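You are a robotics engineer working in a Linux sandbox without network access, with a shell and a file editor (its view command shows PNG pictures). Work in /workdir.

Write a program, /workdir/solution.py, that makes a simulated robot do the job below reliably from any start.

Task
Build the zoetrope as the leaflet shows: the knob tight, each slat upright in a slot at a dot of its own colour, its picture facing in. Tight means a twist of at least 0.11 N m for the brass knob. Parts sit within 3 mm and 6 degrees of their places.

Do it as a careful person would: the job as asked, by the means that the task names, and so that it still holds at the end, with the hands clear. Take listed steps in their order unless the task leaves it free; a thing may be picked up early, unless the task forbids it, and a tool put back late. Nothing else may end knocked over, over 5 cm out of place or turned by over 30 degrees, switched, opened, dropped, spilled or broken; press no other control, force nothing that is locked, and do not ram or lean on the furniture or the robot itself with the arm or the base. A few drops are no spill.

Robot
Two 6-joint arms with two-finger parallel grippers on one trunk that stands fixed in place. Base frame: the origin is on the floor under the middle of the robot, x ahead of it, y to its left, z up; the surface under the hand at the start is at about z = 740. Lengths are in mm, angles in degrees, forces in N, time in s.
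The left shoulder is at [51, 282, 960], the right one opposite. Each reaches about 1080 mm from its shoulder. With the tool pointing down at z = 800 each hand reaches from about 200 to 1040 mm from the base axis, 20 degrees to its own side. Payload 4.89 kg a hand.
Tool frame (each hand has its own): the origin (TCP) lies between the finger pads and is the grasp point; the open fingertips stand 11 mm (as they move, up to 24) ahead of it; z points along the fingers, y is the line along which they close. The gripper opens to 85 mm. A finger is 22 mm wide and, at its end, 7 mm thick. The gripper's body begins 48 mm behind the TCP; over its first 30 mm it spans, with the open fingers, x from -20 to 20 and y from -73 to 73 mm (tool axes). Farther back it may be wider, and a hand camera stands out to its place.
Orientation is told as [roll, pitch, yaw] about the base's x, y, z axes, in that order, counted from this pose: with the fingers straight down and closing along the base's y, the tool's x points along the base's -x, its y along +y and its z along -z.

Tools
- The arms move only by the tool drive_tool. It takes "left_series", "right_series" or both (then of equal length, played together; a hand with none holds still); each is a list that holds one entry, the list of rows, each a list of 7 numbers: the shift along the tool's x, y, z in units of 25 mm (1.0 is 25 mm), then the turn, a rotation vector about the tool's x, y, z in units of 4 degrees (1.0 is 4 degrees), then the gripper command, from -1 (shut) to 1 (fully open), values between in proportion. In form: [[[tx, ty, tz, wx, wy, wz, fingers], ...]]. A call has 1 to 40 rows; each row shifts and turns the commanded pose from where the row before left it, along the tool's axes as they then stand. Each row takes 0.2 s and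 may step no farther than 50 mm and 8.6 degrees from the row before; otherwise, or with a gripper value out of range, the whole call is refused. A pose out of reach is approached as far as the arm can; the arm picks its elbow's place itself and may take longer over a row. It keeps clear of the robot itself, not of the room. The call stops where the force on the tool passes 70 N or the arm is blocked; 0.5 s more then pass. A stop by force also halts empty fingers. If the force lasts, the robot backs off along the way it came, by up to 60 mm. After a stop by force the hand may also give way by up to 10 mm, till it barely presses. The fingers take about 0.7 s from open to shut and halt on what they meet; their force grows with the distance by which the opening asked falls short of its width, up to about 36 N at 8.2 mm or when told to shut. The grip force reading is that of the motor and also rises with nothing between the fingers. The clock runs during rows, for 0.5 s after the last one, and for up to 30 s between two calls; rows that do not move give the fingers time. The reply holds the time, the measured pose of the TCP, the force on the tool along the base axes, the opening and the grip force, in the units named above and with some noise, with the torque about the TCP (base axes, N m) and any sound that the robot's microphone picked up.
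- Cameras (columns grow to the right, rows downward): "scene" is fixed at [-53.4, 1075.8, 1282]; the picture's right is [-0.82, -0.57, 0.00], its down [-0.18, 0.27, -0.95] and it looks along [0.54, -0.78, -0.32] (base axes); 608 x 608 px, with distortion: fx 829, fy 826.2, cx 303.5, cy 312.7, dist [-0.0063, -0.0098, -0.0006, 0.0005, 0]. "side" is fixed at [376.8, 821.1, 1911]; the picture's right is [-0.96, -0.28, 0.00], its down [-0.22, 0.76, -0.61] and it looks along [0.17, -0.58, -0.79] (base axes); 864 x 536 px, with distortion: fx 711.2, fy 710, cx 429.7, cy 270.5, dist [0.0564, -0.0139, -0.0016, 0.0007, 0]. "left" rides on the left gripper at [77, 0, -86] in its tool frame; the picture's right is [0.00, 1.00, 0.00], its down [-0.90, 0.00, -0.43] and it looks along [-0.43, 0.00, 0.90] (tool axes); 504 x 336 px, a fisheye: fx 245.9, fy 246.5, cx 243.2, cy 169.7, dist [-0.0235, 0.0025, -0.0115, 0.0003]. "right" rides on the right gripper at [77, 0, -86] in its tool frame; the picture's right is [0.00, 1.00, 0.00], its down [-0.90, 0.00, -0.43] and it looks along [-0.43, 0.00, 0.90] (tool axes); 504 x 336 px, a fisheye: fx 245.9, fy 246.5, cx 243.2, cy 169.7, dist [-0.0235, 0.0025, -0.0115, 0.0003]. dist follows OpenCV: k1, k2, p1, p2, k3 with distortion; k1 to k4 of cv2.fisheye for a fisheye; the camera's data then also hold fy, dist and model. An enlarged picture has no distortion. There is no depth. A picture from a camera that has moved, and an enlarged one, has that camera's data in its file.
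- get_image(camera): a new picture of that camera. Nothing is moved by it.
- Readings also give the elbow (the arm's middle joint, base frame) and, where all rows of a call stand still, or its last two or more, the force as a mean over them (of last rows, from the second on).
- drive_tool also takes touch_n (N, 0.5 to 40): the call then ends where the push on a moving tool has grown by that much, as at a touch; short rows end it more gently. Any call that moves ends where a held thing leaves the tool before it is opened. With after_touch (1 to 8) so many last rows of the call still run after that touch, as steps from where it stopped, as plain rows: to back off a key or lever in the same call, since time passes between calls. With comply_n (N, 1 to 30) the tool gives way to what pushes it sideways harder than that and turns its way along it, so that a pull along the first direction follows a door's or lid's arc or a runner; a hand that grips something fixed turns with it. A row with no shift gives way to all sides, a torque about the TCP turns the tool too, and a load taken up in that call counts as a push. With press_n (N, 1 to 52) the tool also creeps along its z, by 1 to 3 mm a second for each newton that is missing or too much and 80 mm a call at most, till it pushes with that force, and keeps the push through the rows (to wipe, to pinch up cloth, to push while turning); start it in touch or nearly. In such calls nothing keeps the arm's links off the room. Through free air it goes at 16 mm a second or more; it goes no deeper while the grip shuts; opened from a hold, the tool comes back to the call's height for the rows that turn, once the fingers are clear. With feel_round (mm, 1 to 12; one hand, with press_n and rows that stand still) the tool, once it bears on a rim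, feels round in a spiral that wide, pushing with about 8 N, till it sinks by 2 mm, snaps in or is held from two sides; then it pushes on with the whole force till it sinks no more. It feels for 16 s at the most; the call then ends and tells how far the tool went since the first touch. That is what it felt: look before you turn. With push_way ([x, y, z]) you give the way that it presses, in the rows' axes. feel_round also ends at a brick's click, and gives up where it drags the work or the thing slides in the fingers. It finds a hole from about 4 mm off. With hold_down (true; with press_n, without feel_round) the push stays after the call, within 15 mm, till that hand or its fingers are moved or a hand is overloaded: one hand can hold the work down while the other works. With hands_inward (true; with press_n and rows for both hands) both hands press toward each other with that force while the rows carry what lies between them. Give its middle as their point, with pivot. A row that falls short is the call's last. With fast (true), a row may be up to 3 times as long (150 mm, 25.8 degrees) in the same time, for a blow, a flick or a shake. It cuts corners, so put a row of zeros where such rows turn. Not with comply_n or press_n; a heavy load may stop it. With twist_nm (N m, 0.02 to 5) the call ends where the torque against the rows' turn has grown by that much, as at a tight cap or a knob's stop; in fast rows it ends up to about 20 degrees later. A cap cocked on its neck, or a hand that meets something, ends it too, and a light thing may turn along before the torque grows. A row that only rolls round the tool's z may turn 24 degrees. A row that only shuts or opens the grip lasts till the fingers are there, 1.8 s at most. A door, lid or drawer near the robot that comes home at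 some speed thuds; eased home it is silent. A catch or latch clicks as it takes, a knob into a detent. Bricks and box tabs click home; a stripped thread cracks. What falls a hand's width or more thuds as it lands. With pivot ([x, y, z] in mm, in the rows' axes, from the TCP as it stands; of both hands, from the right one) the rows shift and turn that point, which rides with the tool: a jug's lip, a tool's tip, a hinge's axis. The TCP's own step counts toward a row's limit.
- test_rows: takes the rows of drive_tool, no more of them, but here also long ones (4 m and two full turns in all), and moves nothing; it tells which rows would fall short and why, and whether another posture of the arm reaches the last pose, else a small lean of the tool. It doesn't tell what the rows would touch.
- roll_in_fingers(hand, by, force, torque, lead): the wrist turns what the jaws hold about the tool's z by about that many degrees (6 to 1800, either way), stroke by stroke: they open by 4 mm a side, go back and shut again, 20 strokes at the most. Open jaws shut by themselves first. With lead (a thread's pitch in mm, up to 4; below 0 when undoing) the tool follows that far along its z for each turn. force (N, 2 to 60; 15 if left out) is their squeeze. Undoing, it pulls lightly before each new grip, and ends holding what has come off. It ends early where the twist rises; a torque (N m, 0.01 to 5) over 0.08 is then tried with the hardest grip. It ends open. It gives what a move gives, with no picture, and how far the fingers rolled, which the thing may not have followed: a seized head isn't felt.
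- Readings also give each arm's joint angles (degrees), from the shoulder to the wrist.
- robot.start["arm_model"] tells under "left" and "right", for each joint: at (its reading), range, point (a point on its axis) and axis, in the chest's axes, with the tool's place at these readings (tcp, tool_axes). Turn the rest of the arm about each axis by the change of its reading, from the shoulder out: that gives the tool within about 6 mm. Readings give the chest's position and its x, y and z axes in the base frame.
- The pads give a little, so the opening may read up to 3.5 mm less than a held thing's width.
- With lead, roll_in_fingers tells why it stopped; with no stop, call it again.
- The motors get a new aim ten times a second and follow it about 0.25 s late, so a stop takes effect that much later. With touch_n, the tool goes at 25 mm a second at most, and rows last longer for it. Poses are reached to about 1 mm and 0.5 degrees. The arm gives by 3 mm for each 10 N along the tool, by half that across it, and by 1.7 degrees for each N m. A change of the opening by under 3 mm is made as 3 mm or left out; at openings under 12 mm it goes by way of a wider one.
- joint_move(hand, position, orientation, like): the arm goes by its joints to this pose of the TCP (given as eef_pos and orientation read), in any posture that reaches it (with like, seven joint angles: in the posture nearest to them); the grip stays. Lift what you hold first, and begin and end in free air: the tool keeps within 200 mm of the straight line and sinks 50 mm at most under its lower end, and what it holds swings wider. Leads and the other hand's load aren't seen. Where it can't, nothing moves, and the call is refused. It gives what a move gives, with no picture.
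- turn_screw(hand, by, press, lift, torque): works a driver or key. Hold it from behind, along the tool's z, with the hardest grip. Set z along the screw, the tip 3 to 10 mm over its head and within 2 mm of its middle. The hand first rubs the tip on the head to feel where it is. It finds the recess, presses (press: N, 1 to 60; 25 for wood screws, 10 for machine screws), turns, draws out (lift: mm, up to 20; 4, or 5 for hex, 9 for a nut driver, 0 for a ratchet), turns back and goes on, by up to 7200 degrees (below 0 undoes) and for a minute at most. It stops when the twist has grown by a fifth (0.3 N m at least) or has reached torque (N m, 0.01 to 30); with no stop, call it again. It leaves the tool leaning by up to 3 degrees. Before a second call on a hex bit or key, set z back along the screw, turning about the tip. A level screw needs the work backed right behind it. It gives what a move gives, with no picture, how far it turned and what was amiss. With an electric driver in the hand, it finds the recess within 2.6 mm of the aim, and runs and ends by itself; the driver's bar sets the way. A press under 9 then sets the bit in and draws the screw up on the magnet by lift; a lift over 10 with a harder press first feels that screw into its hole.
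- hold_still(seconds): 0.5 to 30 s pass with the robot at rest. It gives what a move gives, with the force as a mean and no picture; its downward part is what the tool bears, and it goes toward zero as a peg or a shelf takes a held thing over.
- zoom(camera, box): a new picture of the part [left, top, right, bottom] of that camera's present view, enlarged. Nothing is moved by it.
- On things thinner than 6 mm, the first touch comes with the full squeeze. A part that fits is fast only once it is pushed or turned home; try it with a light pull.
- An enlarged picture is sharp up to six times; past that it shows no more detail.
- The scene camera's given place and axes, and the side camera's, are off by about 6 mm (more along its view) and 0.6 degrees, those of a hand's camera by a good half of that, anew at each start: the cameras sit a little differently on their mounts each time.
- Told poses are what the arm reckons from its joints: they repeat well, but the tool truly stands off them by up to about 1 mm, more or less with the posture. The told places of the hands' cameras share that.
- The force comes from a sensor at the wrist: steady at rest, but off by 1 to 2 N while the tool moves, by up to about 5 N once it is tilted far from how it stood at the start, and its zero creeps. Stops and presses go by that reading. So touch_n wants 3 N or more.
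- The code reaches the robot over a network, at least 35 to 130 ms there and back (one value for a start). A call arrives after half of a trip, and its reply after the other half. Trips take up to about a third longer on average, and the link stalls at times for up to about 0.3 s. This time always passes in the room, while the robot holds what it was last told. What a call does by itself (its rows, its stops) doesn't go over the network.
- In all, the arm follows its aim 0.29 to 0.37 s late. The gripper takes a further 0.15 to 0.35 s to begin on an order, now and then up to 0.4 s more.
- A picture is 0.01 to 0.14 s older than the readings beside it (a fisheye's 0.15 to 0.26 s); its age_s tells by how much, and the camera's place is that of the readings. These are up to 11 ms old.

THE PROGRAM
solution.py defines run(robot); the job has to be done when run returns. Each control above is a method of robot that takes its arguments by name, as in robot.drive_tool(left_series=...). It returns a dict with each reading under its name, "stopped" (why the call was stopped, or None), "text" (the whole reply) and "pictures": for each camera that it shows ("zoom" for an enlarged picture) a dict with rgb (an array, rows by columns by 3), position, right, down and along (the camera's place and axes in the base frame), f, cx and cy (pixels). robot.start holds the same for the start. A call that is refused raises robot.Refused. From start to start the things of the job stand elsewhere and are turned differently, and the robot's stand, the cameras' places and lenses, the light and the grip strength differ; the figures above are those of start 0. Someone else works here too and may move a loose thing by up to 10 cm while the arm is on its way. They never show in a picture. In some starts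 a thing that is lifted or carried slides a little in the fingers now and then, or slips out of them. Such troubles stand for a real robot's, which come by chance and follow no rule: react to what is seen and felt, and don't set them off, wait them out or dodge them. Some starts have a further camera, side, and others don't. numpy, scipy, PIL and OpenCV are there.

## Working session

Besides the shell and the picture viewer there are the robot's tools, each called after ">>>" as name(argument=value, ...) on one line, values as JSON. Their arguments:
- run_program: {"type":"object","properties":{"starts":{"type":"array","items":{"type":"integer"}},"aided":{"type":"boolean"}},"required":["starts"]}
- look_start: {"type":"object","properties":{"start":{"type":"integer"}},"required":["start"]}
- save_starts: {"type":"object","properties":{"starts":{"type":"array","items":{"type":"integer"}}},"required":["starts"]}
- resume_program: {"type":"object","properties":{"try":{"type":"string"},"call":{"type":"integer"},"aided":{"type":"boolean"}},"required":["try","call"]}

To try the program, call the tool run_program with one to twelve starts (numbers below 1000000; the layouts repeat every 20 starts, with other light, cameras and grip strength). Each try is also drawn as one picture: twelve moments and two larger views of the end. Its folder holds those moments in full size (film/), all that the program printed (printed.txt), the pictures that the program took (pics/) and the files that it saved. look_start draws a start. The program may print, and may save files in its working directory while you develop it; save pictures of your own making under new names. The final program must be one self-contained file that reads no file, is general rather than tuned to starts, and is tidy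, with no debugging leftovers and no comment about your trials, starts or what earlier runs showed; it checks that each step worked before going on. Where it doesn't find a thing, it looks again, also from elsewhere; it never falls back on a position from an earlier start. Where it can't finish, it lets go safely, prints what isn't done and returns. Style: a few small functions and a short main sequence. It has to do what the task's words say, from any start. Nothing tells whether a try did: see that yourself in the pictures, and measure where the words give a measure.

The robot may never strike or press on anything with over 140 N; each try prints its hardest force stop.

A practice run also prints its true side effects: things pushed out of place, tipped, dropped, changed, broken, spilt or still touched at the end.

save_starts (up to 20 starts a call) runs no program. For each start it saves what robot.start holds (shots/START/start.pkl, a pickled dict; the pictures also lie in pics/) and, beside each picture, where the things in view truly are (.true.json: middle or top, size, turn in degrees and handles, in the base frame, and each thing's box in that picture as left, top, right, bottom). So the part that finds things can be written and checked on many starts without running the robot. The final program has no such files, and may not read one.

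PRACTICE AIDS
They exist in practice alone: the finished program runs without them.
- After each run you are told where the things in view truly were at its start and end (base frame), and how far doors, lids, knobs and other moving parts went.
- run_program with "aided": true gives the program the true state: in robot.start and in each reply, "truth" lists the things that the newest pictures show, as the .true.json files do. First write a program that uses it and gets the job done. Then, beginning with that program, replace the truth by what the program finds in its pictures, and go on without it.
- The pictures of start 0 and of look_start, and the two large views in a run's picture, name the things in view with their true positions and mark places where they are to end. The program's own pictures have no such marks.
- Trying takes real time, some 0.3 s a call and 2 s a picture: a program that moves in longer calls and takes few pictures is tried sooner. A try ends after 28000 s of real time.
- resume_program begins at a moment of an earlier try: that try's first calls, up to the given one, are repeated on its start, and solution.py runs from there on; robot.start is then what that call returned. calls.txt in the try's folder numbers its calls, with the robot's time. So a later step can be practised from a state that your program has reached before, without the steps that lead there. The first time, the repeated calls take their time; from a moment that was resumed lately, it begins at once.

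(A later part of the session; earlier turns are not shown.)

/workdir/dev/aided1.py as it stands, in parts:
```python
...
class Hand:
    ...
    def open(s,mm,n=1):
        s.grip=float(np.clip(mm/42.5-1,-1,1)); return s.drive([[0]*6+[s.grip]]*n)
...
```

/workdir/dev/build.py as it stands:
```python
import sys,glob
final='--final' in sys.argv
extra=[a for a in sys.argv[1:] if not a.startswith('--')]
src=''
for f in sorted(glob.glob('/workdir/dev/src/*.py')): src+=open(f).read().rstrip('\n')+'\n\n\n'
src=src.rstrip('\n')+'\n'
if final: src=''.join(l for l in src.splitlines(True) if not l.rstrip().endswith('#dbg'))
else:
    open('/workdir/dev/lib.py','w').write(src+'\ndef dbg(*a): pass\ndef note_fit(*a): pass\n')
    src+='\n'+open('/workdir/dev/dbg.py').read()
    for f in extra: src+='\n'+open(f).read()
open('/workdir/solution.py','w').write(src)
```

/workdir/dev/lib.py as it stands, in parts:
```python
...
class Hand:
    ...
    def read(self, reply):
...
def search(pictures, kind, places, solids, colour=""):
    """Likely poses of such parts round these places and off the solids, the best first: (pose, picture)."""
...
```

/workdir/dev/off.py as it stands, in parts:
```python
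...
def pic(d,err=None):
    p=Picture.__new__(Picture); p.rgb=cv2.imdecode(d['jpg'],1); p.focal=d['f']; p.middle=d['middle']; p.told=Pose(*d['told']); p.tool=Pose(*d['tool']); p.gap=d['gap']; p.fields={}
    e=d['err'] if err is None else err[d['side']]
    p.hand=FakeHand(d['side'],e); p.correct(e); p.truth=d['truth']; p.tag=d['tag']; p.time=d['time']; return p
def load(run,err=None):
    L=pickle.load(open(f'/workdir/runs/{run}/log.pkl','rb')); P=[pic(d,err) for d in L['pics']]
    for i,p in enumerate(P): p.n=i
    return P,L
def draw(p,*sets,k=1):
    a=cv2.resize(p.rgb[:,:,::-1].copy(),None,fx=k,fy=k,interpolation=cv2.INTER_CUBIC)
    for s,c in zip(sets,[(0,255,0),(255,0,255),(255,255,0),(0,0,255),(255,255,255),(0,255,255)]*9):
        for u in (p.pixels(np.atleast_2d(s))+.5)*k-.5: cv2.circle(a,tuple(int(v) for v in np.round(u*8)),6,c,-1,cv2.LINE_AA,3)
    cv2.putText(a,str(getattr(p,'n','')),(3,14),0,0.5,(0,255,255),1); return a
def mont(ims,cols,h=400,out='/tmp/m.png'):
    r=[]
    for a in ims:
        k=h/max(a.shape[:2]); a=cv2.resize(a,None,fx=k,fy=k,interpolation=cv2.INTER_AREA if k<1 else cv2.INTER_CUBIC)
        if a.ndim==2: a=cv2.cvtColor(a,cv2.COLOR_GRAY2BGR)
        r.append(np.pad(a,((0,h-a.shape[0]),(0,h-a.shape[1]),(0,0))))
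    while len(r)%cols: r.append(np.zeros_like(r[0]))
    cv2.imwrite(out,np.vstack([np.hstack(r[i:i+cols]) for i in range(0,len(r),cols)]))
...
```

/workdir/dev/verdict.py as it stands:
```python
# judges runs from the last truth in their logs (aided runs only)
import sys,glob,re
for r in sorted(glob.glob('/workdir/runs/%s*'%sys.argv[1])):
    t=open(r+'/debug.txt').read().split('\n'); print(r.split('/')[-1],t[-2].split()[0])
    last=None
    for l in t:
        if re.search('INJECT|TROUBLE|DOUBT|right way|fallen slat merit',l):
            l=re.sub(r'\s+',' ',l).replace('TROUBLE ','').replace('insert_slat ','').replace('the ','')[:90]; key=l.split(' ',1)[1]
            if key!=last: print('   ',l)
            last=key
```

```bash
cd /workdir && awk '$1>=1700 && $1<=1860' runs/022_start24/debug.txt | grep -v '   pic' | cut -c1-200 | tail -60
```

```text
1754.1 HELD gripped blue slat off [ 2.38 -0.42  0.85] tilt 77 gap 34.1
1756.1    . l 6 rows  [716.0, 99.4, 802.0] [0.0, 0.0, -27.9] gap 34.1 F [0.4, 1.3, 0.3] T [-0.17, 0.07, -0.01]  
1758.0    . l 6 rows  [715.5, 100.5, 976.4] [0.0, 0.0, -27.9] gap 34.1 F [0.3, 1.2, 0.4] T [-0.17, 0.07, 0.0]  
1758.0 HELD lifted blue slat off [ 1.84 -0.37  1.15] tilt 77 gap 34.1
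1762.3    . l 18 rows  [451.2, -20.0, 909.8] [-11.9, 0.0, 65.0] gap 34.1 F [0.5, 0.5, 1.4] T [-0.04, 0.13, -0.02]  
1767.6    . l 23 rows {'touch_n': 5.0} [451.3, -20.2, 797.0] [-11.9, 0.0, 65.0] gap 34.1 F [0.5, 0.3, 1.7] T [0.0, 0.14, 0.0]  
1770.2    . l 9 rows {'touch_n': 5.0} [451.8, -20.5, 776.3] [-11.9, 0.1, 65.0] gap 34.1 F [0.3, 0.7, 2.4] T [-0.08, 0.08, -0.02] stopped in row 9 (left hand): the force on the tool changed by as much 
1771.5    . l 3 rows  [451.4, -20.5, 779.4] [-11.9, 0.0, 65.0] gap 34.1 F [1.1, 0.9, 1.7] T [-0.09, 0.22, -0.05]  
1772.8    . l 1 rows  [451.4, -20.5, 779.4] [-11.9, 0.0, 65.0] gap 47.2 F [1.3, 1.1, 1.7] T [-0.12, 0.25, -0.06]  
1773.6    . l 1 rows  [451.4, -20.5, 779.4] [-11.9, 0.0, 65.0] gap 47.2 F [1.2, 0.8, 1.5] T [-0.08, 0.22, -0.05]  
1775.7    . l 7 rows  [451.2, -19.6, 818.7] [-11.9, 0.0, 65.0] gap 47.2 F [0.1, 0.8, -0.4] T [-0.09, 0.02, -0.03]  
1780.8    . l 22 rows  [398.8, 526.1, 1078.7] [0.0, -0.1, 0.1] gap 47.2 F [0.4, 1.4, 0.6] T [-0.19, 0.09, 0.01]  
1784.6    . r 15 rows  [646.3, -111.1, 1026.7] [0.1, -0.1, -0.1] gap 85.2 F [0.1, 0.8, -0.4] T [-0.1, -0.02, -0.01]  
1785.4    . r 1 rows  [646.3, -111.2, 1026.6] [0.1, -0.1, -0.1] gap 85.2 F [0.1, 0.7, -0.5] T [-0.09, -0.02, -0.01]  
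1785.4 disc right [ 590.9  -110.96  797.68] 1.05 1.0
1785.4 filled [0, 1, 2, 3, 4, 5, 6, 7, 8, 9]
1789.3    . r 15 rows  [401.1, -525.2, 1078.7] [0.0, -0.1, -0.1] gap 85.2 F [0.5, 0.1, -0.2] T [-0.02, 0.02, 0.01]  
1793.5    . l 17 rows  [374.3, -42.3, 1018.6] [-0.1, 0.0, 0.1] gap 47.2 F [0.3, 0.9, 0.2] T [-0.13, 0.07, -0.01]  
1794.4    . l 1 rows  [374.4, -42.3, 1018.7] [-0.1, -0.1, 0.1] gap 47.2 F [0.3, 0.9, 0.2] T [-0.13, 0.06, 0.0]  
1794.4 confirm blue fallen slat [446.79 -45.47 750.07] 0.98
1797.6    . l 11 rows  [413.3, -76.9, 914.6] [0.1, 0.1, 44.8] gap 47.2 F [0.6, 0.0, 0.7] T [0.0, 0.1, 0.01]  
1798.5    . l 1 rows  [413.3, -76.9, 914.8] [0.1, 0.1, 44.8] gap 47.2 F [0.5, 0.1, 0.3] T [-0.01, 0.1, 0.01]  
1802.7    . l 17 rows  [414.0, -12.4, 914.6] [-0.3, -0.2, -45.1] gap 47.2 F [0.9, 1.1, 1.2] T [-0.15, 0.15, 0.01]  
1803.5    . l 1 rows  [413.9, -12.3, 914.7] [-0.3, -0.2, -45.1] gap 47.2 F [0.9, 1.0, 0.7] T [-0.14, 0.16, 0.01]  
1803.5 measure blue fallen slat [446.45 -45.2  751.2 ] tilt 90.24 0.98
1807.2    . l 12 rows  [521.9, -44.6, 910.5] [-0.1, -0.1, -0.1] gap 47.2 F [0.2, 1.3, 1.2] T [-0.19, 0.05, 0.01]  
1808.1    . l 1 rows  [521.8, -44.6, 910.6] [-0.1, -0.1, -0.1] gap 47.2 F [0.1, 1.2, 1.1] T [-0.16, 0.06, 0.01]  
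1808.1 right way round -0.06423859 0.3324343 94.5 253.5
1808.1 take blue fallen slat merit -4.5 of 1
1808.1 grasp [436.34 -66.96 768.65] yaw 65.09 lean 0.0 width 34.01
1809.3    . l 1 rows  [521.8, -44.6, 910.6] [-0.1, -0.1, -0.1] gap 47.2 F [0.3, 1.2, 1.0] T [-0.18, 0.07, 0.02]  
1810.1    . l 1 rows  [521.8, -44.6, 910.6] [-0.1, -0.1, -0.1] gap 47.2 F [0.1, 1.1, 1.0] T [-0.15, 0.04, 0.01]  
1813.6    . l 14 rows  [435.2, -66.4, 908.5] [-0.3, 0.2, 65.1] gap 47.2 F [0.6, 0.8, 0.7] T [-0.12, 0.11, 0.01]  
1819.1    . l 24 rows {'touch_n': 5.0} [435.1, -66.6, 793.4] [-0.2, 0.2, 65.1] gap 47.2 F [0.7, 1.3, 1.1] T [-0.18, 0.11, 0.0]  
1821.7    . l 9 rows {'touch_n': 5.0} [435.1, -66.5, 770.6] [-0.2, 0.2, 65.1] gap 47.2 F [0.0, 0.8, 0.8] T [-0.11, 0.01, 0.01] stopped in row 9 (left hand): the force on the tool changed by as much as
1823.0    . l 3 rows  [435.2, -66.6, 772.6] [-0.3, 0.2, 65.1] gap 47.2 F [0.2, 0.8, 0.5] T [-0.13, 0.07, 0.01]  
1825.0    . l 1 rows  [435.1, -66.6, 772.7] [-0.2, 0.2, 65.1] gap 34.1 F [0.1, 0.9, 0.5] T [-0.13, 0.05, 0.0]  
1825.9    . l 1 rows  [435.1, -66.6, 772.7] [-0.2, 0.2, 65.1] gap 34.1 F [0.3, 0.8, 0.6] T [-0.13, 0.07, 0.01]  
1825.9 HELD gripped blue slat off [-0.48  0.61  0.19] tilt 90 gap 34.1
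1827.9    . l 6 rows  [435.0, -66.2, 790.1] [-0.2, 0.2, 65.1] gap 34.1 F [0.4, 0.7, -0.3] T [-0.1, 0.09, -0.01]  
1830.0    . l 7 rows  [435.3, -66.8, 974.9] [-0.2, 0.2, 65.1] gap 34.1 F [0.6, 0.9, 0.6] T [-0.12, 0.12, 0.0]  
1830.0 HELD lifted blue slat off [-0.09 -0.45  0.4 ] tilt 90 gap 34.1
1836.3    . l 28 rows  [461.2, -111.2, 999.4] [38.4, -89.7, -83.5] gap 34.1 F [-0.2, 1.1, 1.6] T [0.3, 0.25, 0.0]  
1836.3 take blue slat merit 7.3 of 2
1836.3 grasp [ 476.35 -126.61 1042.58] yaw 45.35 lean 0.33 width 3.0
1838.0    . r 1 rows  [400.5, -525.4, 1078.7] [0.0, -0.1, -0.1] gap 16.4 F [0.4, 0.4, 0.1] T [-0.06, 0.03, -0.01]  
1838.8    . r 1 rows  [400.5, -525.4, 1078.7] [0.0, -0.1, -0.1] gap 16.4 F [0.4, 0.3, 0.0] T [-0.04, 0.03, 0.0]  
1842.3    . r 14 rows  [477.3, -127.9, 1096.5] [0.3, -0.3, 45.2] gap 16.4 F [0.0, 0.3, 0.0] T [-0.05, -0.03, 0.0]  
1844.2    . r 6 rows {'touch_n': 5.0} [477.8, -127.8, 1067.4] [0.3, -0.3, 45.2] gap 16.4 F [0.0, 0.4, -0.1] T [-0.03, -0.03, 0.01]  
1846.7    . r 9 rows {'touch_n': 5.0} [477.5, -127.5, 1041.3] [0.3, -0.3, 45.2] gap 16.4 F [0.1, 0.6, 0.3] T [-0.09, -0.04, 0.01]  
1848.1    . r 1 rows  [477.2, -127.2, 1041.3] [0.3, -0.3, 45.2] gap 2.9 F [-1.2, 1.6, 0.5] T [0.0, -0.03, 0.01]  
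1849.0    . r 1 rows  [477.2, -127.3, 1041.3] [0.3, -0.3, 45.2] gap 2.9 F [-1.4, 1.9, 0.3] T [-0.05, -0.01, 0.01]  
1849.0 HELD gripped blue slat off [-0.12  0.26 -0.43] tilt 0 gap 2.9
1850.4    . l 1 rows  [461.1, -110.7, 999.4] [24.4, -89.6, -69.4] gap 46.8 F [-0.1, 1.0, 2.0] T [0.33, 0.28, 0.0]  
1851.2    . l 1 rows  [461.1, -110.7, 999.4] [24.3, -89.6, -69.3] gap 46.8 F [-0.2, 1.0, 2.1] T [0.34, 0.29, 0.0]  
1853.7    . l 9 rows  [411.5, -61.7, 999.4] [25.5, -89.6, -70.5] gap 46.8 F [-0.2, 1.1, 2.0] T [0.35, 0.27, -0.02]  
1853.7 TROUBLE insert_slat drive_tool was refused: row 13 steps farther than a row can; nothing moved
1855.2    . r 1 rows  [477.5, -127.5, 1041.4] [0.3, -0.3, 45.2] gap 16.0 F [0.2, 0.5, 0.1] T [-0.06, -0.01, 0.01]  heard: thud
1856.1    . r 1 rows  [477.5, -127.5, 1041.4] [0.3, -0.3, 45.2] gap 16.0 F [0.1, 0.6, 0.1] T [-0.07, -0.04, 0.0]  
1857.9    . r 6 rows  [477.4, -127.5, 1071.2] [0.3, -0.3, 45.2] gap 16.0 F [0.3, 0.5, -0.4] T [-0.06, 0.01, -0.01]  
```

```bash
cd /workdir && awk '$1>=3149 && $1<=3200' runs/022_start24/debug.txt | grep -v '   pic' | cut -c1-260 | head -30; awk '$1>=1781 && $1<=1812' runs/022_start49/debug.txt | grep -v '   pic' | cut -c1-260 | head -30
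```

```text
3149.4    . l 1 rows  [524.3, -44.2, 913.4] [0.1, 0.1, -0.3] gap 47.2 F [0.0, 0.4, 0.8] T [-0.08, 0.02, 0.0]  
3149.4 right way round 0.25608784 0.20822728 97.0 251.5
3149.4 take purple fallen slat merit -0.8 of 1
3149.4 grasp [437.68 -66.4  772.41] yaw 65.48 lean 0.0 width 34.04
3150.7    . l 1 rows  [524.3, -44.2, 913.4] [0.1, 0.1, -0.3] gap 47.2 F [0.0, 0.2, 0.8] T [-0.03, 0.03, 0.0]  
3151.6    . l 1 rows  [524.3, -44.2, 913.4] [0.1, 0.1, -0.3] gap 47.2 F [0.1, 0.2, 0.5] T [-0.05, 0.04, 0.0]  
3155.0    . l 14 rows  [436.5, -66.4, 908.6] [0.0, -0.1, 65.5] gap 47.2 F [0.5, 0.6, 0.6] T [-0.11, 0.09, -0.01]  
3160.3    . l 23 rows {'touch_n': 5.0} [436.9, -66.6, 795.7] [0.0, -0.1, 65.5] gap 47.2 F [0.0, 1.1, 1.2] T [-0.16, 0.02, 0.0]  
3162.8    . l 9 rows {'touch_n': 5.0} [436.8, -66.5, 770.5] [-0.1, -0.1, 65.5] gap 47.2 F [0.0, 0.9, 0.9] T [-0.14, 0.01, 0.0]  
3164.8    . l 1 rows  [436.8, -66.6, 772.3] [0.0, 0.0, 65.5] gap 34.1 F [-0.2, 1.5, 5.6] T [-0.12, 0.14, -0.01]  
3165.7    . l 1 rows  [436.8, -66.7, 772.3] [0.0, 0.0, 65.5] gap 34.1 F [-0.2, 0.8, 5.0] T [-0.08, 0.08, -0.05]  
3165.7 HELD gripped purple slat off [  64.25 -113.89  -86.95] tilt 0 gap 34.1
3167.7    . l 6 rows  [436.9, -66.6, 788.4] [0.0, 0.0, 65.4] gap 34.1 F [0.5, 1.0, 0.0] T [-0.15, 0.09, -0.02]  
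3169.0    . l 7 rows  [436.7, -66.1, 930.1] [-0.1, -0.2, 65.4] gap 23.1 F [0.5, 0.8, -0.2] T [-0.12, 0.1, -0.01] stopped in row 4 (left hand): the held thing left the tool; the commanded pose is now the measured one heard: thud
3169.0 TROUBLE insert_slat the left hand did not get to [437. -67. 975.]
3170.6    . l 5 rows  [436.8, -66.4, 975.3] [0.0, -0.3, 65.4] gap 0.0 F [0.0, 0.7, 1.0] T [-0.11, 0.02, -0.01]  
3171.9    . l 1 rows  [436.8, -66.4, 975.3] [0.0, -0.3, 65.4] gap 16.0 F [-0.1, 0.6, 1.3] T [-0.09, 0.0, -0.01]  
3172.8    . l 1 rows  [436.8, -66.4, 975.3] [0.0, -0.3, 65.4] gap 16.0 F [-0.1, 0.6, 1.1] T [-0.09, 0.0, -0.01]  
3174.6    . l 6 rows  [436.9, -66.3, 1005.2] [0.0, -0.3, 65.4] gap 16.0 F [-0.5, 0.7, 0.0] T [-0.11, -0.05, -0.03]  
3178.9    . l 18 rows  [398.6, 524.4, 1077.0] [-0.4, 0.1, 0.2] gap 16.0 F [0.1, 0.7, 0.6] T [-0.1, 0.04, -0.02]  
3182.2    . r 13 rows  [457.3, -136.4, 1064.3] [0.0, 0.0, 0.0] gap 85.2 F [-0.1, 0.6, -0.1] T [-0.09, -0.07, 0.03]  
3183.1    . r 1 rows  [457.4, -136.4, 1064.3] [0.0, 0.0, 0.0] gap 85.2 F [-0.3, 1.0, -0.2] T [-0.14, -0.1, 0.03]  
3183.1 confirm purple fallen slat [ 547.01 -150.9   794.7 ] 0.48
3186.3    . r 10 rows  [482.3, -190.2, 1065.1] [0.2, -0.2, 50.1] gap 85.2 F [-0.2, 1.0, -0.3] T [-0.17, -0.06, 0.02]  
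3187.2    . r 1 rows  [482.3, -190.2, 1065.1] [0.2, -0.2, 50.0] gap 85.2 F [-0.3, 0.9, -0.1] T [-0.17, -0.06, 0.03]  
3187.2 confirm purple fallen slat [ 543.14 -134.89  793.96] 0.74
3189.8    . r 7 rows  [511.4, -166.4, 959.5] [-0.1, -0.1, 44.9] gap 85.2 F [-0.7, 0.7, -0.2] T [-0.1, -0.13, 0.04]  
3190.7    . r 1 rows  [511.3, -166.4, 959.6] [-0.1, 0.0, 44.9] gap 85.2 F [-0.3, 0.8, -0.1] T [-0.12, -0.07, 0.03]  
3194.4    . r 15 rows  [511.3, -102.2, 959.1] [0.2, 0.1, -44.9] gap 85.2 F [0.0, 0.9, -0.5] T [-0.13, -0.04, 0.04]  
3195.3    . r 1 rows  [511.2, -102.3, 959.2] [0.2, 0.1, -44.9] gap 85.2 F [0.0, 0.9, -0.3] T [-0.13, -0.03, 0.03]  
1781.1    . l 1 rows  [645.2, 152.1, 916.7] [0.4, 0.0, -45.2] gap 16.0 F [-0.8, -0.1, 1.7] T [0.03, -0.1, -0.01]  
1781.1 measure blue fallen slat [678.64 120.42 749.61] tilt 90.08 0.93
1781.1 take blue fallen slat merit -0.7 of 6
1781.1 grasp [678.64 120.42 757.05] yaw 1.94 lean 0.0 width 78.0
1783.6    . l 1 rows  [645.1, 152.1, 916.7] [0.4, 0.0, -45.2] gap 85.2 F [-0.9, -0.2, 1.6] T [0.04, -0.13, -0.01]  
1784.6    . l 1 rows  [645.1, 152.1, 916.7] [0.4, 0.0, -45.2] gap 85.2 F [-1.0, -0.2, 1.6] T [0.04, -0.13, 0.0]  
1787.8    . l 12 rows  [677.7, 120.2, 909.3] [0.2, 0.0, 1.9] gap 85.2 F [-1.0, 0.2, 1.0] T [-0.04, -0.16, -0.01]  
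1793.8    . l 26 rows {'touch_n': 5.0} [678.2, 121.0, 781.3] [0.2, 0.0, 1.9] gap 85.2 F [-1.4, -0.2, 0.5] T [0.03, -0.19, -0.01]  
1796.6    . l 9 rows {'touch_n': 5.0} [678.2, 121.0, 759.3] [0.1, 0.0, 1.9] gap 85.2 F [-0.2, 1.0, 2.4] T [-0.12, -0.01, -0.01] stopped in row 9 (left hand): the force on the tool changed by as much as was asked; the commanded pose now li 
1798.0    . l 3 rows  [678.3, 120.7, 761.3] [0.2, 0.0, 1.9] gap 85.2 F [-0.9, 0.3, 0.4] T [-0.05, -0.13, 0.0]  
1800.2    . l 1 rows  [678.1, 121.0, 762.4] [0.1, 0.0, 1.8] gap 78.0 F [-0.6, -0.1, 3.5] T [0.01, -0.06, 0.0]  
1801.2    . l 1 rows  [678.1, 121.0, 762.4] [0.0, 0.0, 1.8] gap 78.0 F [-0.4, -0.1, 3.1] T [0.0, -0.04, 0.01]  
1801.2 HELD gripped blue slat off [-0.38 -0.03 -1.39] tilt 90 gap 78.0
1803.3    . l 6 rows  [677.9, 120.9, 779.3] [0.0, 0.0, 1.8] gap 78.0 F [-1.0, 0.0, 0.5] T [-0.01, -0.13, -0.01]  
1805.5    . l 7 rows  [677.5, 121.0, 975.0] [0.0, 0.0, 1.8] gap 78.0 F [-0.9, 0.0, 0.7] T [0.0, -0.13, -0.03]  
1805.5 HELD lifted blue slat off [-0.98 -0.05 -0.79] tilt 90 gap 78.0
1807.6    . l 13 rows  [561.4, 65.3, 974.4] [-6.0, -0.1, -11.7] gap 26.8 F [-1.3, -0.3, 0.4] T [0.05, -0.16, 0.01] stopped in row 6 (left hand): the held thing left the tool; the commanded pose is now the measured one heard: thud
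1807.6 TROUBLE insert_slat the left hand did not get to [445.   9. 909.]
1810.0    . l 8 rows  [678.3, 121.4, 975.1] [-0.1, 0.0, 1.7] gap 0.0 F [-1.1, 0.3, 1.0] T [-0.06, -0.16, -0.02]  
1811.4    . l 1 rows  [678.3, 121.4, 975.2] [-0.1, 0.0, 1.7] gap 16.0 F [-1.3, 0.2, 1.0] T [-0.03, -0.19, -0.03]  
```

```bash
cd /workdir && cat > dev/slips.py <<'E'
# natural slips: time since grip, height, outcome
import sys,glob,re
for r in sorted(sum((glob.glob('/workdir/runs/%s*'%a) for a in sys.argv[1:]),[])):
    try: t=open(r+'/debug.txt').read().split('\n')
    except: continue
    grip=None; inj=False; n=0; out=[]
    for i,l in enumerate(t):
        if 'HELD gripped' in l: grip=float(l.split()[0]); what=l.split('gripped')[1].split('off')[0]; inj=False; n+=1; gap=l.split()[-1]; p0=[x for x in t[:i] if '   . ' in x][-1]
        if 'INJECT' in l: inj=True
        if 'left the tool' in l and not inj and grip:
            P=lambda s:[float(x) for x in re.search(r'\[([-\d., ]+)\]',s).group(1).split(',')]
            a,b=P(p0),P(l)
            out.append('   %6.0f %s gap %s  +%.1fs  up %.0f aside %.0f'%(grip,what,gap,float(l.split()[0])-grip,b[2]-a[2],((b[0]-a[0])**2+(b[1]-a[1])**2)**.5))
    print(r.split('/')[-1],n,'grips'); 
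    if out: print('\n'.join(out))
E
python dev/slips.py 017 019 020 021 022
```

```text
017_start21 7 grips
017_start25 17 grips
017_start29 16 grips
017_start32 0 grips
017_start36 1 grips
017_start38 15 grips
019_start29 19 grips
019_start32 15 grips
019_start36 4 grips
019_start38 18 grips
      477  thick nylon washer  gap 24.2  +65.3s  up 141 aside 129
     1315  red slat  gap 2.7  +6.7s  up 147 aside 199
     1756  orange slat  gap 2.7  +3.8s  up 148 aside 0
020_start41 1 grips
      197  brass collar  gap 19.2  +23.2s  up 39 aside 155
020_start42 19 grips
     1415  blue slat  gap 2.8  +3.6s  up 167 aside 1
020_start43 17 grips
020_start45 17 grips
     1220  orange slat  gap 2.7  +9.3s  up 168 aside 191
020_start46 18 grips
     1337  green slat  gap 2.8  +3.3s  up 169 aside 0
020_start47 19 grips
      861  red slat  gap 2.8  +3.8s  up 164 aside 0
     1548  orange slat  gap 2.8  +3.8s  up 165 aside 0
020_start48 17 grips
020_start50 17 grips
020_start51 18 grips
     1020  blue slat  gap 2.6  +3.6s  up 165 aside 0
020_start53 17 grips
020_start55 0 grips
020_start59 17 grips
021_start24 20 grips
      436  black drum disc  gap 42.4  +3.3s  up 184 aside 0
     1159  green slat  gap 2.9  +5.3s  up 167 aside 94
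021_start25 18 grips
022_start24 29 grips
     2637  purple slat  gap 34.1  +3.6s  up 200 aside 1
     3166  purple slat  gap 34.1  +3.3s  up 158 aside 1
022_start25 29 grips
022_start32 23 grips
022_start49 27 grips
      904  red slat  gap 2.8  +3.7s  up 169 aside 1
     1232  blue slat  gap 2.8  +3.6s  up 166 aside 0
     1801  blue slat  gap 78.0  +6.4s  up 212 aside 129
022_start56 33 grips
     4251  yellow slat  gap 34.0  +8.8s  up 222 aside 77
     4536  orange slat  gap 12.0  +1.7s  up 19 aside 2
022_start60 27 grips
022_start62 17 grips
022_start67 17 grips
```

```bash
cd /workdir && awk '$1>=2261 && $1<=2312' runs/022_start24/debug.txt | cut -c1-200 | tail -22; grep -B3 'right way' runs/022_start24/debug.txt | grep -E 'pic|right way'; cat dev/off.py
```

```text
2272.6    . l 23 rows {'touch_n': 5.0} [436.7, -64.5, 796.1] [0.0, -0.2, 65.1] gap 46.8 F [1.3, 0.8, 0.8] T [-0.13, 0.2, 0.01]  
2275.0    . l 9 rows {'touch_n': 5.0} [436.6, -64.8, 771.0] [0.0, -0.2, 65.1] gap 46.8 F [0.8, 0.8, 0.3] T [-0.12, 0.14, 0.02]  
2277.1    . l 1 rows  [437.0, -65.0, 772.2] [0.0, -0.1, 65.1] gap 34.1 F [-0.1, 1.1, 4.2] T [-0.16, 0.14, -0.01]  
2277.9    . l 1 rows  [437.0, -65.0, 772.2] [0.0, -0.1, 65.1] gap 34.1 F [0.7, 0.4, 2.6] T [-0.15, 0.09, -0.02]  
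2277.9 HELD gripped purple slat off [  63.69 -114.7   -87.72] tilt 0 gap 34.1
2279.9    . l 6 rows  [436.7, -65.0, 789.2] [0.0, -0.1, 65.1] gap 34.1 F [0.6, 0.9, -0.1] T [-0.14, 0.11, -0.02]  
2282.0    . l 7 rows  [436.4, -64.6, 974.3] [0.0, -0.1, 65.1] gap 34.1 F [0.5, 1.2, 0.3] T [-0.18, 0.09, -0.01]  
2282.0 HELD lifted purple slat off [  64.15 -115.41  114.38] tilt 0 gap 34.1
2288.3    . l 28 rows  [460.9, -110.0, 998.7] [91.5, -89.8, -136.7] gap 34.1 F [-0.4, 1.3, 1.6] T [0.32, 0.25, 0.0]  
2288.3 take purple slat merit 5.6 of 2
2288.3 grasp [ 474.95 -124.28 1041.01] yaw 43.95 lean 3.57 width 3.0
2289.6    . r 1 rows  [400.2, -525.1, 1079.9] [-0.1, 0.0, 0.2] gap 16.4 F [-0.2, 0.3, 0.1] T [-0.05, -0.06, 0.0]  
2290.5    . r 1 rows  [400.2, -525.1, 1079.9] [-0.1, 0.0, 0.2] gap 16.4 F [0.0, 0.2, 0.1] T [-0.03, -0.04, 0.0]  
2294.0    . r 14 rows  [474.6, -125.3, 1096.0] [3.4, 0.0, 44.1] gap 16.4 F [-0.4, -0.1, -0.1] T [0.01, -0.08, 0.0]  
2295.8    . r 6 rows {'touch_n': 5.0} [475.2, -125.0, 1065.8] [3.4, 0.0, 44.1] gap 16.4 F [0.0, 0.6, -0.2] T [-0.07, -0.04, 0.01]  
2298.3    . r 9 rows {'touch_n': 5.0} [475.4, -125.0, 1040.8] [3.4, 0.0, 44.1] gap 16.4 F [0.1, 0.5, 0.2] T [-0.07, -0.03, 0.02]  
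2304.0    . r 1 rows  [475.7, -125.4, 1040.7] [2.8, 0.0, 44.2] gap 6.0 F [1.6, -1.5, -0.9] T [-0.3, -0.28, 0.08]  
2304.9    . r 1 rows  [475.7, -125.4, 1040.7] [2.8, 0.0, 44.2] gap 6.0 F [1.4, -1.6, -0.8] T [-0.28, -0.3, 0.08]  
2306.2    . r 1 rows  [475.6, -125.3, 1040.6] [3.6, 0.1, 43.8] gap 15.6 F [0.1, 0.5, -0.1] T [-0.06, -0.01, 0.02]  
2307.0    . r 1 rows  [475.7, -125.3, 1040.6] [3.6, 0.1, 43.8] gap 15.6 F [0.2, 0.7, -0.1] T [-0.09, -0.01, 0.02]  
2308.9    . r 6 rows  [475.1, -125.2, 1070.9] [3.6, 0.1, 43.8] gap 15.6 F [-0.4, 0.7, -0.3] T [-0.09, -0.07, 0.01]  
2308.9 TROUBLE insert_slat the fingers missed the purple slat
1808.1    pic 157 look<view<view_of<pass_upright<insert_slat
1808.1 right way round -0.06423859 0.3324343 94.5 253.5
2261.1    pic 217 look<view<view_of<pass_upright<insert_slat
2261.1 right way round 0.19532506 0.27922642 96.5 251.0
2618.8    pic 257 look<view<view_of<pass_upright<insert_slat
2618.8 right way round 0.31272313 0.14021349 97.0 250.5
3149.4    pic 351 look<view<view_of<pass_upright<insert_slat
3149.4 right way round 0.25608784 0.20822728 97.0 251.5
import sys,pickle; sys.path.insert(0,'/workdir/dev')
import numpy as np,cv2
import lib; from lib import *
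np.set_printoptions(precision=2,suppress=True,linewidth=160)
class FakeHand:
    def __init__(s,side,err): s.side=side; s.camera_error=err
def pic(d,err=None):
    p=Picture.__new__(Picture); p.rgb=cv2.imdecode(d['jpg'],1); p.focal=d['f']; p.middle=d['middle']; p.told=Pose(*d['told']); p.tool=Pose(*d['tool']); p.gap=d['gap']; p.fields={}
    e=d['err'] if err is None else err[d['side']]
    p.hand=FakeHand(d['side'],e); p.correct(e); p.truth=d['truth']; p.tag=d['tag']; p.time=d['time']; return p
def load(run,err=None):
    L=pickle.load(open(f'/workdir/runs/{run}/log.pkl','rb')); P=[pic(d,err) for d in L['pics']]
    for i,p in enumerate(P): p.n=i
    return P,L
def draw(p,*sets,k=1):
    a=cv2.resize(p.rgb[:,:,::-1].copy(),None,fx=k,fy=k,interpolation=cv2.INTER_CUBIC)
    for s,c in zip(sets,[(0,255,0),(255,0,255),(255,255,0),(0,0,255),(255,255,255),(0,255,255)]*9):
        for u in (p.pixels(np.atleast_2d(s))+.5)*k-.5: cv2.circle(a,tuple(int(v) for v in np.round(u*8)),6,c,-1,cv2.LINE_AA,3)
    cv2.putText(a,str(getattr(p,'n','')),(3,14),0,0.5,(0,255,255),1); return a
def mont(ims,cols,h=400,out='/tmp/m.png'):
    r=[]
    for a in ims:
        k=h/max(a.shape[:2]); a=cv2.resize(a,None,fx=k,fy=k,interpolation=cv2.INTER_AREA if k<1 else cv2.INTER_CUBIC)
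        if a.ndim==2: a=cv2.cvtColor(a,cv2.COLOR_GRAY2BGR)
        r.append(np.pad(a,((0,h-a.shape[0]),(0,h-a.shape[1]),(0,0))))
    while len(r)%cols: r.append(np.zeros_like(r[0]))
    cv2.imwrite(out,np.vstack([np.hstack(r[i:i+cols]) for i in range(0,len(r),cols)]))
def circ(c,r,n=36): return np.array(c)+r*spokes(np.arange(n)*360/n)

def outl(p,kind,pose,n=60): return np.concatenate([pose(outline(p,pose,pts,max(n//len(kind.patches),10))[0]) for pts,_ in kind.patches])
```

```bash
cd /workdir && python dev/build.py && cat > /tmp/a.py <<'E'
from off import *
L=pickle.load(open('/workdir/runs/022_start24/log.pkl','rb'))
ims=[]
for i in (157,217,257,351):
    p=pic(L['pics'][i]); p.n=i; ims.append(draw(p))
mont(ims,4,380)
E
cd dev && PYTHONPATH=. python /tmp/a.py
```

```text
Traceback (most recent call last):
  File "/tmp/a.py", line 1, in <module>
    from off import *
  File "/workdir/dev/off.py", line 2, in <module>
    import numpy as np,cv2
ModuleNotFoundError: No module named 'cv2'
```

View /tmp/m.png

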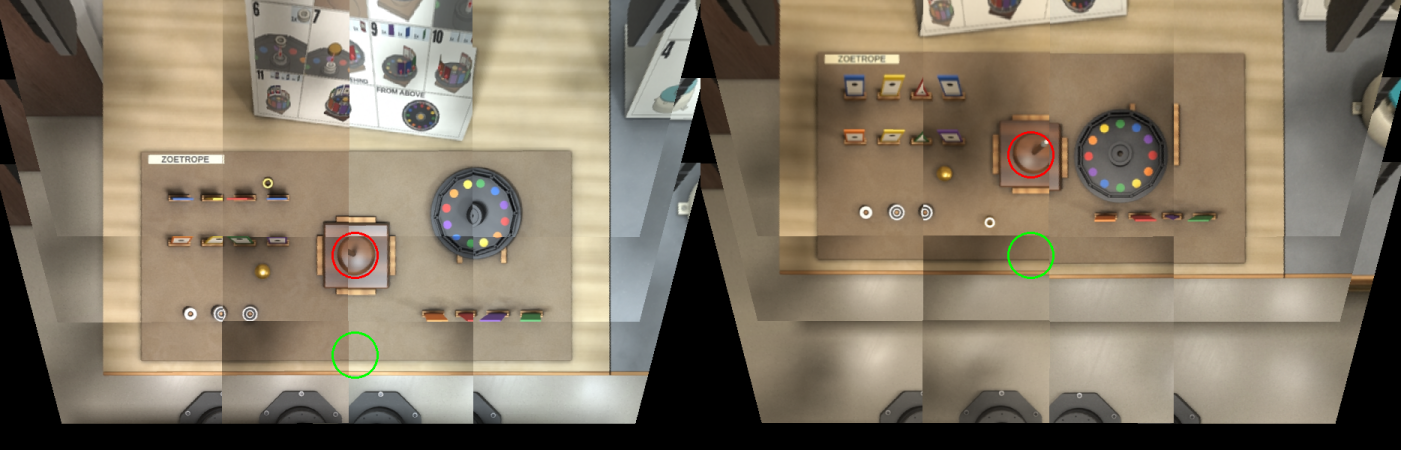

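```bash
cd /workdir/dev && cp /tmp/a.py ./_a.py && python _a.py
```

```text
(no output)
```

View /tmp/m.png

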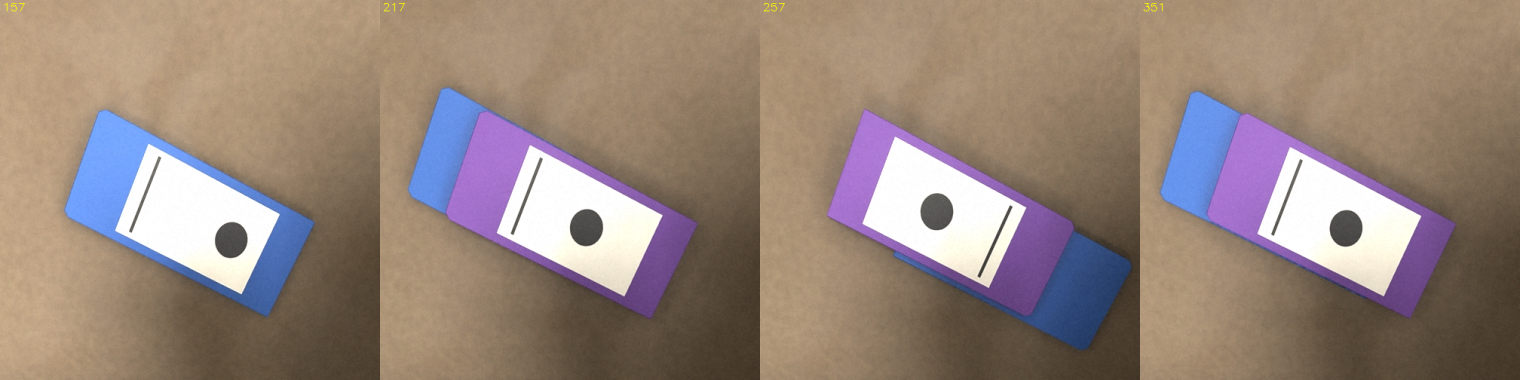

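```bash
cd /workdir && grep -v '   \. ' runs/022_start25/debug.txt | awk '$1>=1020 && $1<=1260' | cut -c1-150 | grep -v '^     ' | head -70
```

```text
1020.2 HELD gripped yellow slat off [0.94 0.24 0.47] tilt 0 gap 2.8
1024.4 HELD lifted yellow slat off [0.94 0.44 0.37] tilt 0 gap 2.8
1027.2 INJECT drop yellow slat [789.2  55.  974.4]
1033.3 TROUBLE insert_slat the yellow slat slipped out of the fingers
1043.3    pic 71 look<view<look_at_disc<insert_slat<insist
1043.3 disc right [790.65  -8.94 797.69] 15.61 0.91
1043.3 filled [0, 1]
1047.5    pic 72 look<view<view_of<confirm<examine
1047.5 confirm yellow slat [782.56 -93.63 842.33] 0.48
1051.6    pic 73 look<view<view_of<confirm<examine
1051.6 confirm yellow slat [783.95 -95.48 841.61] 0.41
1059.2    pic 74 look<view<view_of<confirm<examine
1059.2 confirm yellow slat [771.4  -99.18 842.36] 0.49
1059.2 TROUBLE insert_slat the yellow slat is not where it was seen
1070.2    pic 75 look<view<look_at_disc<insert_slat<insist
1070.2 disc left [790.98  -8.66 797.82] 15.68 0.9
1070.2 filled [0, 1]
1074.7    pic 76 look<view<view_of<confirm<examine
1074.7 confirm yellow slat [904.87 278.22 790.38] 1.0
1078.6    pic 77 look<view<view_of<measure<examine
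1083.0    pic 78 look<view<view_of<measure<examine
1083.0 measure yellow slat [905.58 277.93 789.13] tilt 0.29 1.0
1083.0 take yellow slat merit 6.2 of 1
1083.0 grasp [905.48 277.91 807.48] yaw 90.08 lean 0.29 width 3.0
1099.6 HELD gripped yellow slat off [0.94 0.46 0.47] tilt 0 gap 2.8
1103.8 HELD lifted yellow slat off [1.03 0.06 0.07] tilt 0 gap 2.8
1105.4 INJECT drop yellow slat [884.9 221.8 973.5]
1112.2 TROUBLE insert_slat the yellow slat slipped out of the fingers
1115.9    pic 79 look<view<look_at_disc<insert_slat<insist
1115.9 disc left [791.02  -8.82 797.83] 15.68 0.9
1115.9 filled [0, 1]
1120.5    pic 80 look<view<view_of<confirm<examine
1120.5 confirm yellow slat [899.48 284.12 789.66] 0.45
1124.8    pic 81 look<view<view_of<confirm<examine
1124.8 confirm yellow slat [899.82 268.64 788.33] 0.7
1130.3    pic 82 look<view<view_of<confirm<examine
1130.3 confirm yellow slat [899.66 287.94 789.57] 0.73
1130.3 TROUBLE insert_slat the yellow slat is not where it was seen
1137.4    pic 83 photograph<known<insert_slat<insist<fill_slots
1140.0    pic 84 photograph<known<insert_slat<insist<fill_slots
1142.5    pic 85 photograph<known<insert_slat<insist<fill_slots
1145.5    pic 86 photograph<known<insert_slat<insist<fill_slots
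1148.1    pic 87 photograph<known<insert_slat<insist<fill_slots
1150.7    pic 88 photograph<known<insert_slat<insist<fill_slots
1159.7    pic 89 photograph<known<insert_slat<insist<fill_slots
1162.5    pic 90 photograph<known<insert_slat<insist<fill_slots
1165.1    pic 91 photograph<known<insert_slat<insist<fill_slots
1168.1    pic 92 photograph<known<insert_slat<insist<fill_slots
1170.7    pic 93 photograph<known<insert_slat<insist<fill_slots
1173.3    pic 94 photograph<known<insert_slat<insist<fill_slots
1173.3 survey 
1173.3 strays 
1212.7    pic 95 look<view<look_at_disc<insert_slat<insist
1212.7 disc left [790.95  -8.82 797.76] 15.69 0.91
1212.7 filled [0, 1]
1217.4    pic 96 look<view<view_of<confirm<examine
1217.4 confirm yellow slat [884.93 222.71 790.67] 1.0
1221.2    pic 97 look<view<view_of<measure<examine
1225.6    pic 98 look<view<view_of<measure<examine
1225.6 measure yellow slat [885.3  222.29 789.62] tilt 0.44 1.0
1225.6 take yellow slat merit 6.3 of 1
1225.6 grasp [885.15 222.31 807.48] yaw 73.87 lean 0.44 width 3.0
1239.6 TROUBLE insert_slat the fingers missed the yellow slat
1243.7    pic 99 look<view<look_at_disc<insert_slat<insist
1243.7 disc left [790.88  -8.55 797.85] 15.7 0.9
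1243.7 filled [0, 1]
1248.2    pic 100 look<view<view_of<confirm<examine
1248.2 confirm yellow slat [679.84 393.43 788.99] 0.35
1252.4    pic 101 look<view<view_of<confirm<examine
1252.4 confirm yellow slat [679.53 415.07 789.17] 0.34
```

```bash
cd /workdir && python dev/verdict.py 022_start56 | head -40; grep -A6 'strays' runs/022_start56/debug.txt | grep -E 'strays|^     ' | head -50
```

```text
022_start56 4847.8
    1066.2 INJECT drop blue slat [838.4 156.3 974.9]
    1072.1 blue slat slipped out of fingers
    1092.2 blue slat is not where it was seen
    1315.2 INJECT drop orange slat [ 794.4 -165.7 975.1]
    1321.2 orange slat slipped out of fingers
    1338.6 orange slat is not where it was seen
    1543.2 DOUBTFUL slot 7 0.0
    1543.2 orange slat does not stand in its slot
    1562.9 orange fallen slat is not where it was seen
    1580.9 take orange fallen slat merit 4.9 of 33
    1599.6 fingers missed orange fallen slat
    1614.3 take orange fallen slat merit 0.8 of 32
    1634.6 fingers missed orange fallen slat
    1673.3 orange fallen slat is not where it was seen
    1712.7 INJECT drop yellow slat [760.5 164.7 975.4]
    1718.5 yellow slat slipped out of fingers
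    1738.5 yellow slat is not where it was seen
    1834.8 take yellow fallen slat merit 4.6 of 15
    1910.6 right way round 0.89854014 0.59001255 54.5 53.0
    1910.6 take yellow fallen slat merit -4.1 of 1
    2144.8 yellow slat did not go into its place
    3050.9 take blue fallen slat merit -4.2 of 2
    3121.6 right way round 0.28769812 -0.11814804 60.0 58.5
    3121.6 take blue fallen slat merit -4.5 of 1
    3311.8 orange slat is not where it was seen
    3467.2 take orange fallen slat merit -4.7 of 1
    3478.2 fingers missed orange fallen slat
    3498.4 orange fallen slat is not where it was seen
    3552.0 take orange fallen slat merit 4.9 of 33
    3571.2 fingers missed orange fallen slat
    3593.1 yellow slat is not where it was seen
    3707.9 take yellow fallen slat merit 4.3 of 21
    3783.2 right way round 0.54817337 0.89769626 50.0 197.5
    3783.2 take yellow fallen slat merit -2.9 of 1
    4018.7 yellow slat did not go into its place
    4068.0 yellow slat is not where it was seen
    4082.0 yellow fallen slat is not where it was seen
    4156.5 take yellow fallen slat merit 4.3 of 16
    4230.8 right way round 0.8682391 0.5649942 57.5 214.0
1383.4 strays 
     orange fallen slat [ 760. -145.  794.] 68 
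     orange fallen slat [491. 340. 757.] 90 
     orange fallen slat [835. 233. 794.] 22 
     orange fallen slat [737. 113. 794.] 22 
     orange fallen slat [738. -33. 757.] 45
1798.7 strays 
     yellow fallen slat [711. 161. 757.] 90 
     yellow fallen slat [856. -80. 757.] 22 
     yellow fallen slat [663. 174. 794.] 45 
     yellow fallen slat [ 807. -105.  757.] 45 
     yellow fallen slat [ 601. -461.  794.] 22
3025.8 strays 
     blue fallen slat [ 630. -171.  757.] 90 
     blue fallen slat [ 631. -215.  794.] 22 
     blue fallen slat [ 818. -161.  757.] 22 
     blue fallen slat [ 612. -123.  794.] 22
3424.3 strays 
     orange fallen slat [ 678. -129.  794.] 90 
     orange fallen slat [645. -91. 794.] 45 
     orange fallen slat [837. 231. 794.] 22 
     orange fallen slat [493. 344. 757.] 90 
     orange fallen slat [837.  54. 794.] 22
3659.3 strays 
     yellow fallen slat [555. -36. 794.] 68 
     yellow fallen slat [840. -76. 757.] 45
4123.9 strays 
     yellow fallen slat [577. -42. 757.] 22 
     yellow fallen slat [511. -41. 757.] 22 
     yellow fallen slat [896. -20. 757.] 45 
     yellow fallen slat [828. -51. 794.] 45
4362.7 strays 
     orange fallen slat [ 678. -123.  794.] 90 
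     orange fallen slat [648. -91. 794.] 45 
     orange fallen slat [491. 342. 757.] 90 
     orange fallen slat [837. 233. 794.] 22 
     orange fallen slat [837.  53. 794.] 22
4625.7 strays 
     yellow fallen slat [ 636. -119.  757.] 68 
     yellow fallen slat [817. -91. 794.] 45
4764.8 strays 
     yellow fallen slat [ 636. -116.  757.] 68 
     yellow fallen slat [898. -18. 757.] 45 
     yellow fallen slat [828. -52. 794.] 45
```

```bash
cd /workdir && awk '$1>=1225 && $1<=1240' runs/022_start25/debug.txt | grep -v '   pic' | cut -c1-180; echo; awk '$1>=1563 && $1<=1635' runs/022_start56/debug.txt | cut -c1-170 | grep -v ' 1 rows  '
```

```text
1225.6    . l 1 rows  [854.1, 254.7, 956.1] [0.0, -0.1, -46.2] gap 85.2 F [0.0, -0.5, 1.0] T [0.07, 0.0, 0.01]  
1225.6 measure yellow slat [885.3  222.29 789.62] tilt 0.44 1.0
1225.6 take yellow slat merit 6.3 of 1
1225.6 grasp [885.15 222.31 807.48] yaw 73.87 lean 0.44 width 3.0
1227.9    . l 1 rows  [854.1, 254.7, 956.1] [0.0, -0.1, -46.2] gap 15.9 F [-0.5, -0.3, 1.1] T [0.04, -0.06, 0.01]  
1228.9    . l 1 rows  [854.1, 254.7, 956.1] [0.0, -0.1, -46.2] gap 15.9 F [-0.1, -0.6, 1.0] T [0.09, -0.01, 0.01]  
1233.7    . l 20 rows  [885.2, 222.1, 909.4] [-0.5, -0.3, 73.5] gap 15.9 F [-0.1, -0.9, -0.5] T [0.13, 0.0, 0.02]  
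1237.6    . l 16 rows {'touch_n': 5.0} [885.8, 222.7, 845.8] [-0.5, -0.3, 73.5] gap 15.9 F [-0.3, -0.3, 0.7] T [0.06, -0.03, 0.02] stopped in row 16 (left hand): the force on the t
1239.6    . l 6 rows  [885.8, 222.2, 875.6] [-0.5, -0.3, 73.5] gap 15.9 F [-0.9, -0.5, 0.3] T [0.08, -0.12, -0.01]  
1239.6 TROUBLE insert_slat the fingers missed the yellow slat

1567.5    . r 16 rows  [400.2, -524.4, 1080.3] [0.3, 0.4, -0.2] gap 85.3 F [0.2, -0.2, 0.0] T [0.05, 0.0, -0.02]  
1570.1    . l 9 rows  [420.1, 339.5, 1026.1] [-0.2, 0.1, -0.1] gap 16.0 F [0.0, 1.4, 0.6] T [-0.21, 0.01, 0.0]  
1571.1    pic 129 look<view<view_of<confirm<examine
1571.1 confirm orange fallen slat [490.52 356.4  757.88] 0.87
1574.6    . l 11 rows  [458.5, 324.7, 921.9] [0.3, 0.1, 44.8] gap 16.0 F [0.6, 1.3, 0.8] T [-0.19, 0.08, 0.01]  
1575.6    pic 130 look<view<view_of<measure<examine
1579.9    . l 17 rows  [458.3, 388.3, 922.4] [-0.1, -0.1, -45.1] gap 16.0 F [0.5, 1.8, 0.0] T [-0.27, 0.08, 0.02]  
1580.9    pic 131 look<view<view_of<measure<examine
1580.9 measure orange fallen slat [505.25 360.38 721.25] tilt 91.56 0.82
1580.9 take orange fallen slat merit 4.9 of 33
1580.9 grasp [505.25 360.38 746.31] yaw 89.18 lean 0.0 width 6.13
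1589.5    . l 22 rows  [504.1, 360.0, 908.2] [0.1, -0.1, 89.4] gap 18.9 F [1.0, 1.1, -0.2] T [-0.16, 0.13, 0.02]  
1595.9    . l 28 rows {'touch_n': 5.0} [505.1, 360.4, 771.3] [0.2, -0.1, 89.4] gap 18.9 F [0.4, 1.5, 0.5] T [-0.23, 0.05, 0.02]  
1597.5    . l 9 rows {'touch_n': 5.0} [504.4, 360.2, 764.1] [0.1, -0.1, 89.4] gap 18.9 F [0.7, 1.0, 0.9] T [-0.14, 0.08, 0.02] stopped in row 5 (left hand): the force on 
1599.6    . l 6 rows  [504.2, 360.1, 794.1] [0.2, -0.1, 89.4] gap 18.9 F [0.5, 1.8, -0.1] T [-0.25, 0.07, -0.01]  
1599.6 TROUBLE insert_slat the fingers missed the orange fallen slat
1604.2    . l 19 rows  [764.0, 232.6, 1064.9] [0.0, 0.0, -0.3] gap 18.9 F [0.5, 1.2, 0.3] T [-0.18, 0.07, -0.01]  
1605.2    pic 132 look<view<view_of<confirm<examine
1605.2 confirm orange fallen slat [837.68 222.79 795.55] 0.69
1608.4    . l 10 rows  [804.8, 191.1, 961.7] [-0.2, -0.1, 44.9] gap 18.9 F [0.0, 1.6, 0.1] T [-0.24, -0.01, 0.01]  
1609.4    pic 133 look<view<view_of<measure<examine
1613.3    . l 15 rows  [805.7, 254.7, 961.6] [0.0, -0.3, -45.4] gap 18.9 F [-0.2, 1.2, -0.1] T [-0.17, -0.03, 0.0]  
1614.3    pic 134 look<view<view_of<measure<examine
1614.3 measure orange fallen slat [853.42 216.74 758.26] tilt 91.39 0.61
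1614.3 take orange fallen slat merit 0.8 of 32
1614.3 grasp [853.42 216.74 783.3 ] yaw -90.54 lean 0.0 width 4.14
1620.2    . l 11 rows  [853.0, 217.0, 910.4] [0.1, 0.1, -90.6] gap 18.9 F [0.8, 1.2, 0.0] T [-0.17, 0.11, 0.01]  
1625.2    . l 21 rows {'touch_n': 5.0} [853.4, 217.2, 809.8] [0.0, 0.1, -90.6] gap 18.9 F [0.3, 0.7, 0.4] T [-0.11, 0.04, 0.01]  
1627.8    . l 9 rows {'touch_n': 5.0} [853.1, 216.5, 784.4] [0.0, 0.1, -90.6] gap 18.9 F [1.7, 0.8, 0.3] T [-0.11, 0.24, 0.02]  
1634.6    . l 6 rows  [853.4, 216.8, 814.4] [0.1, 0.1, -90.6] gap 16.8 F [0.5, 1.8, 0.1] T [-0.26, 0.08, -0.01]  
1634.6 TROUBLE insert_slat the fingers missed the orange fallen slat
```

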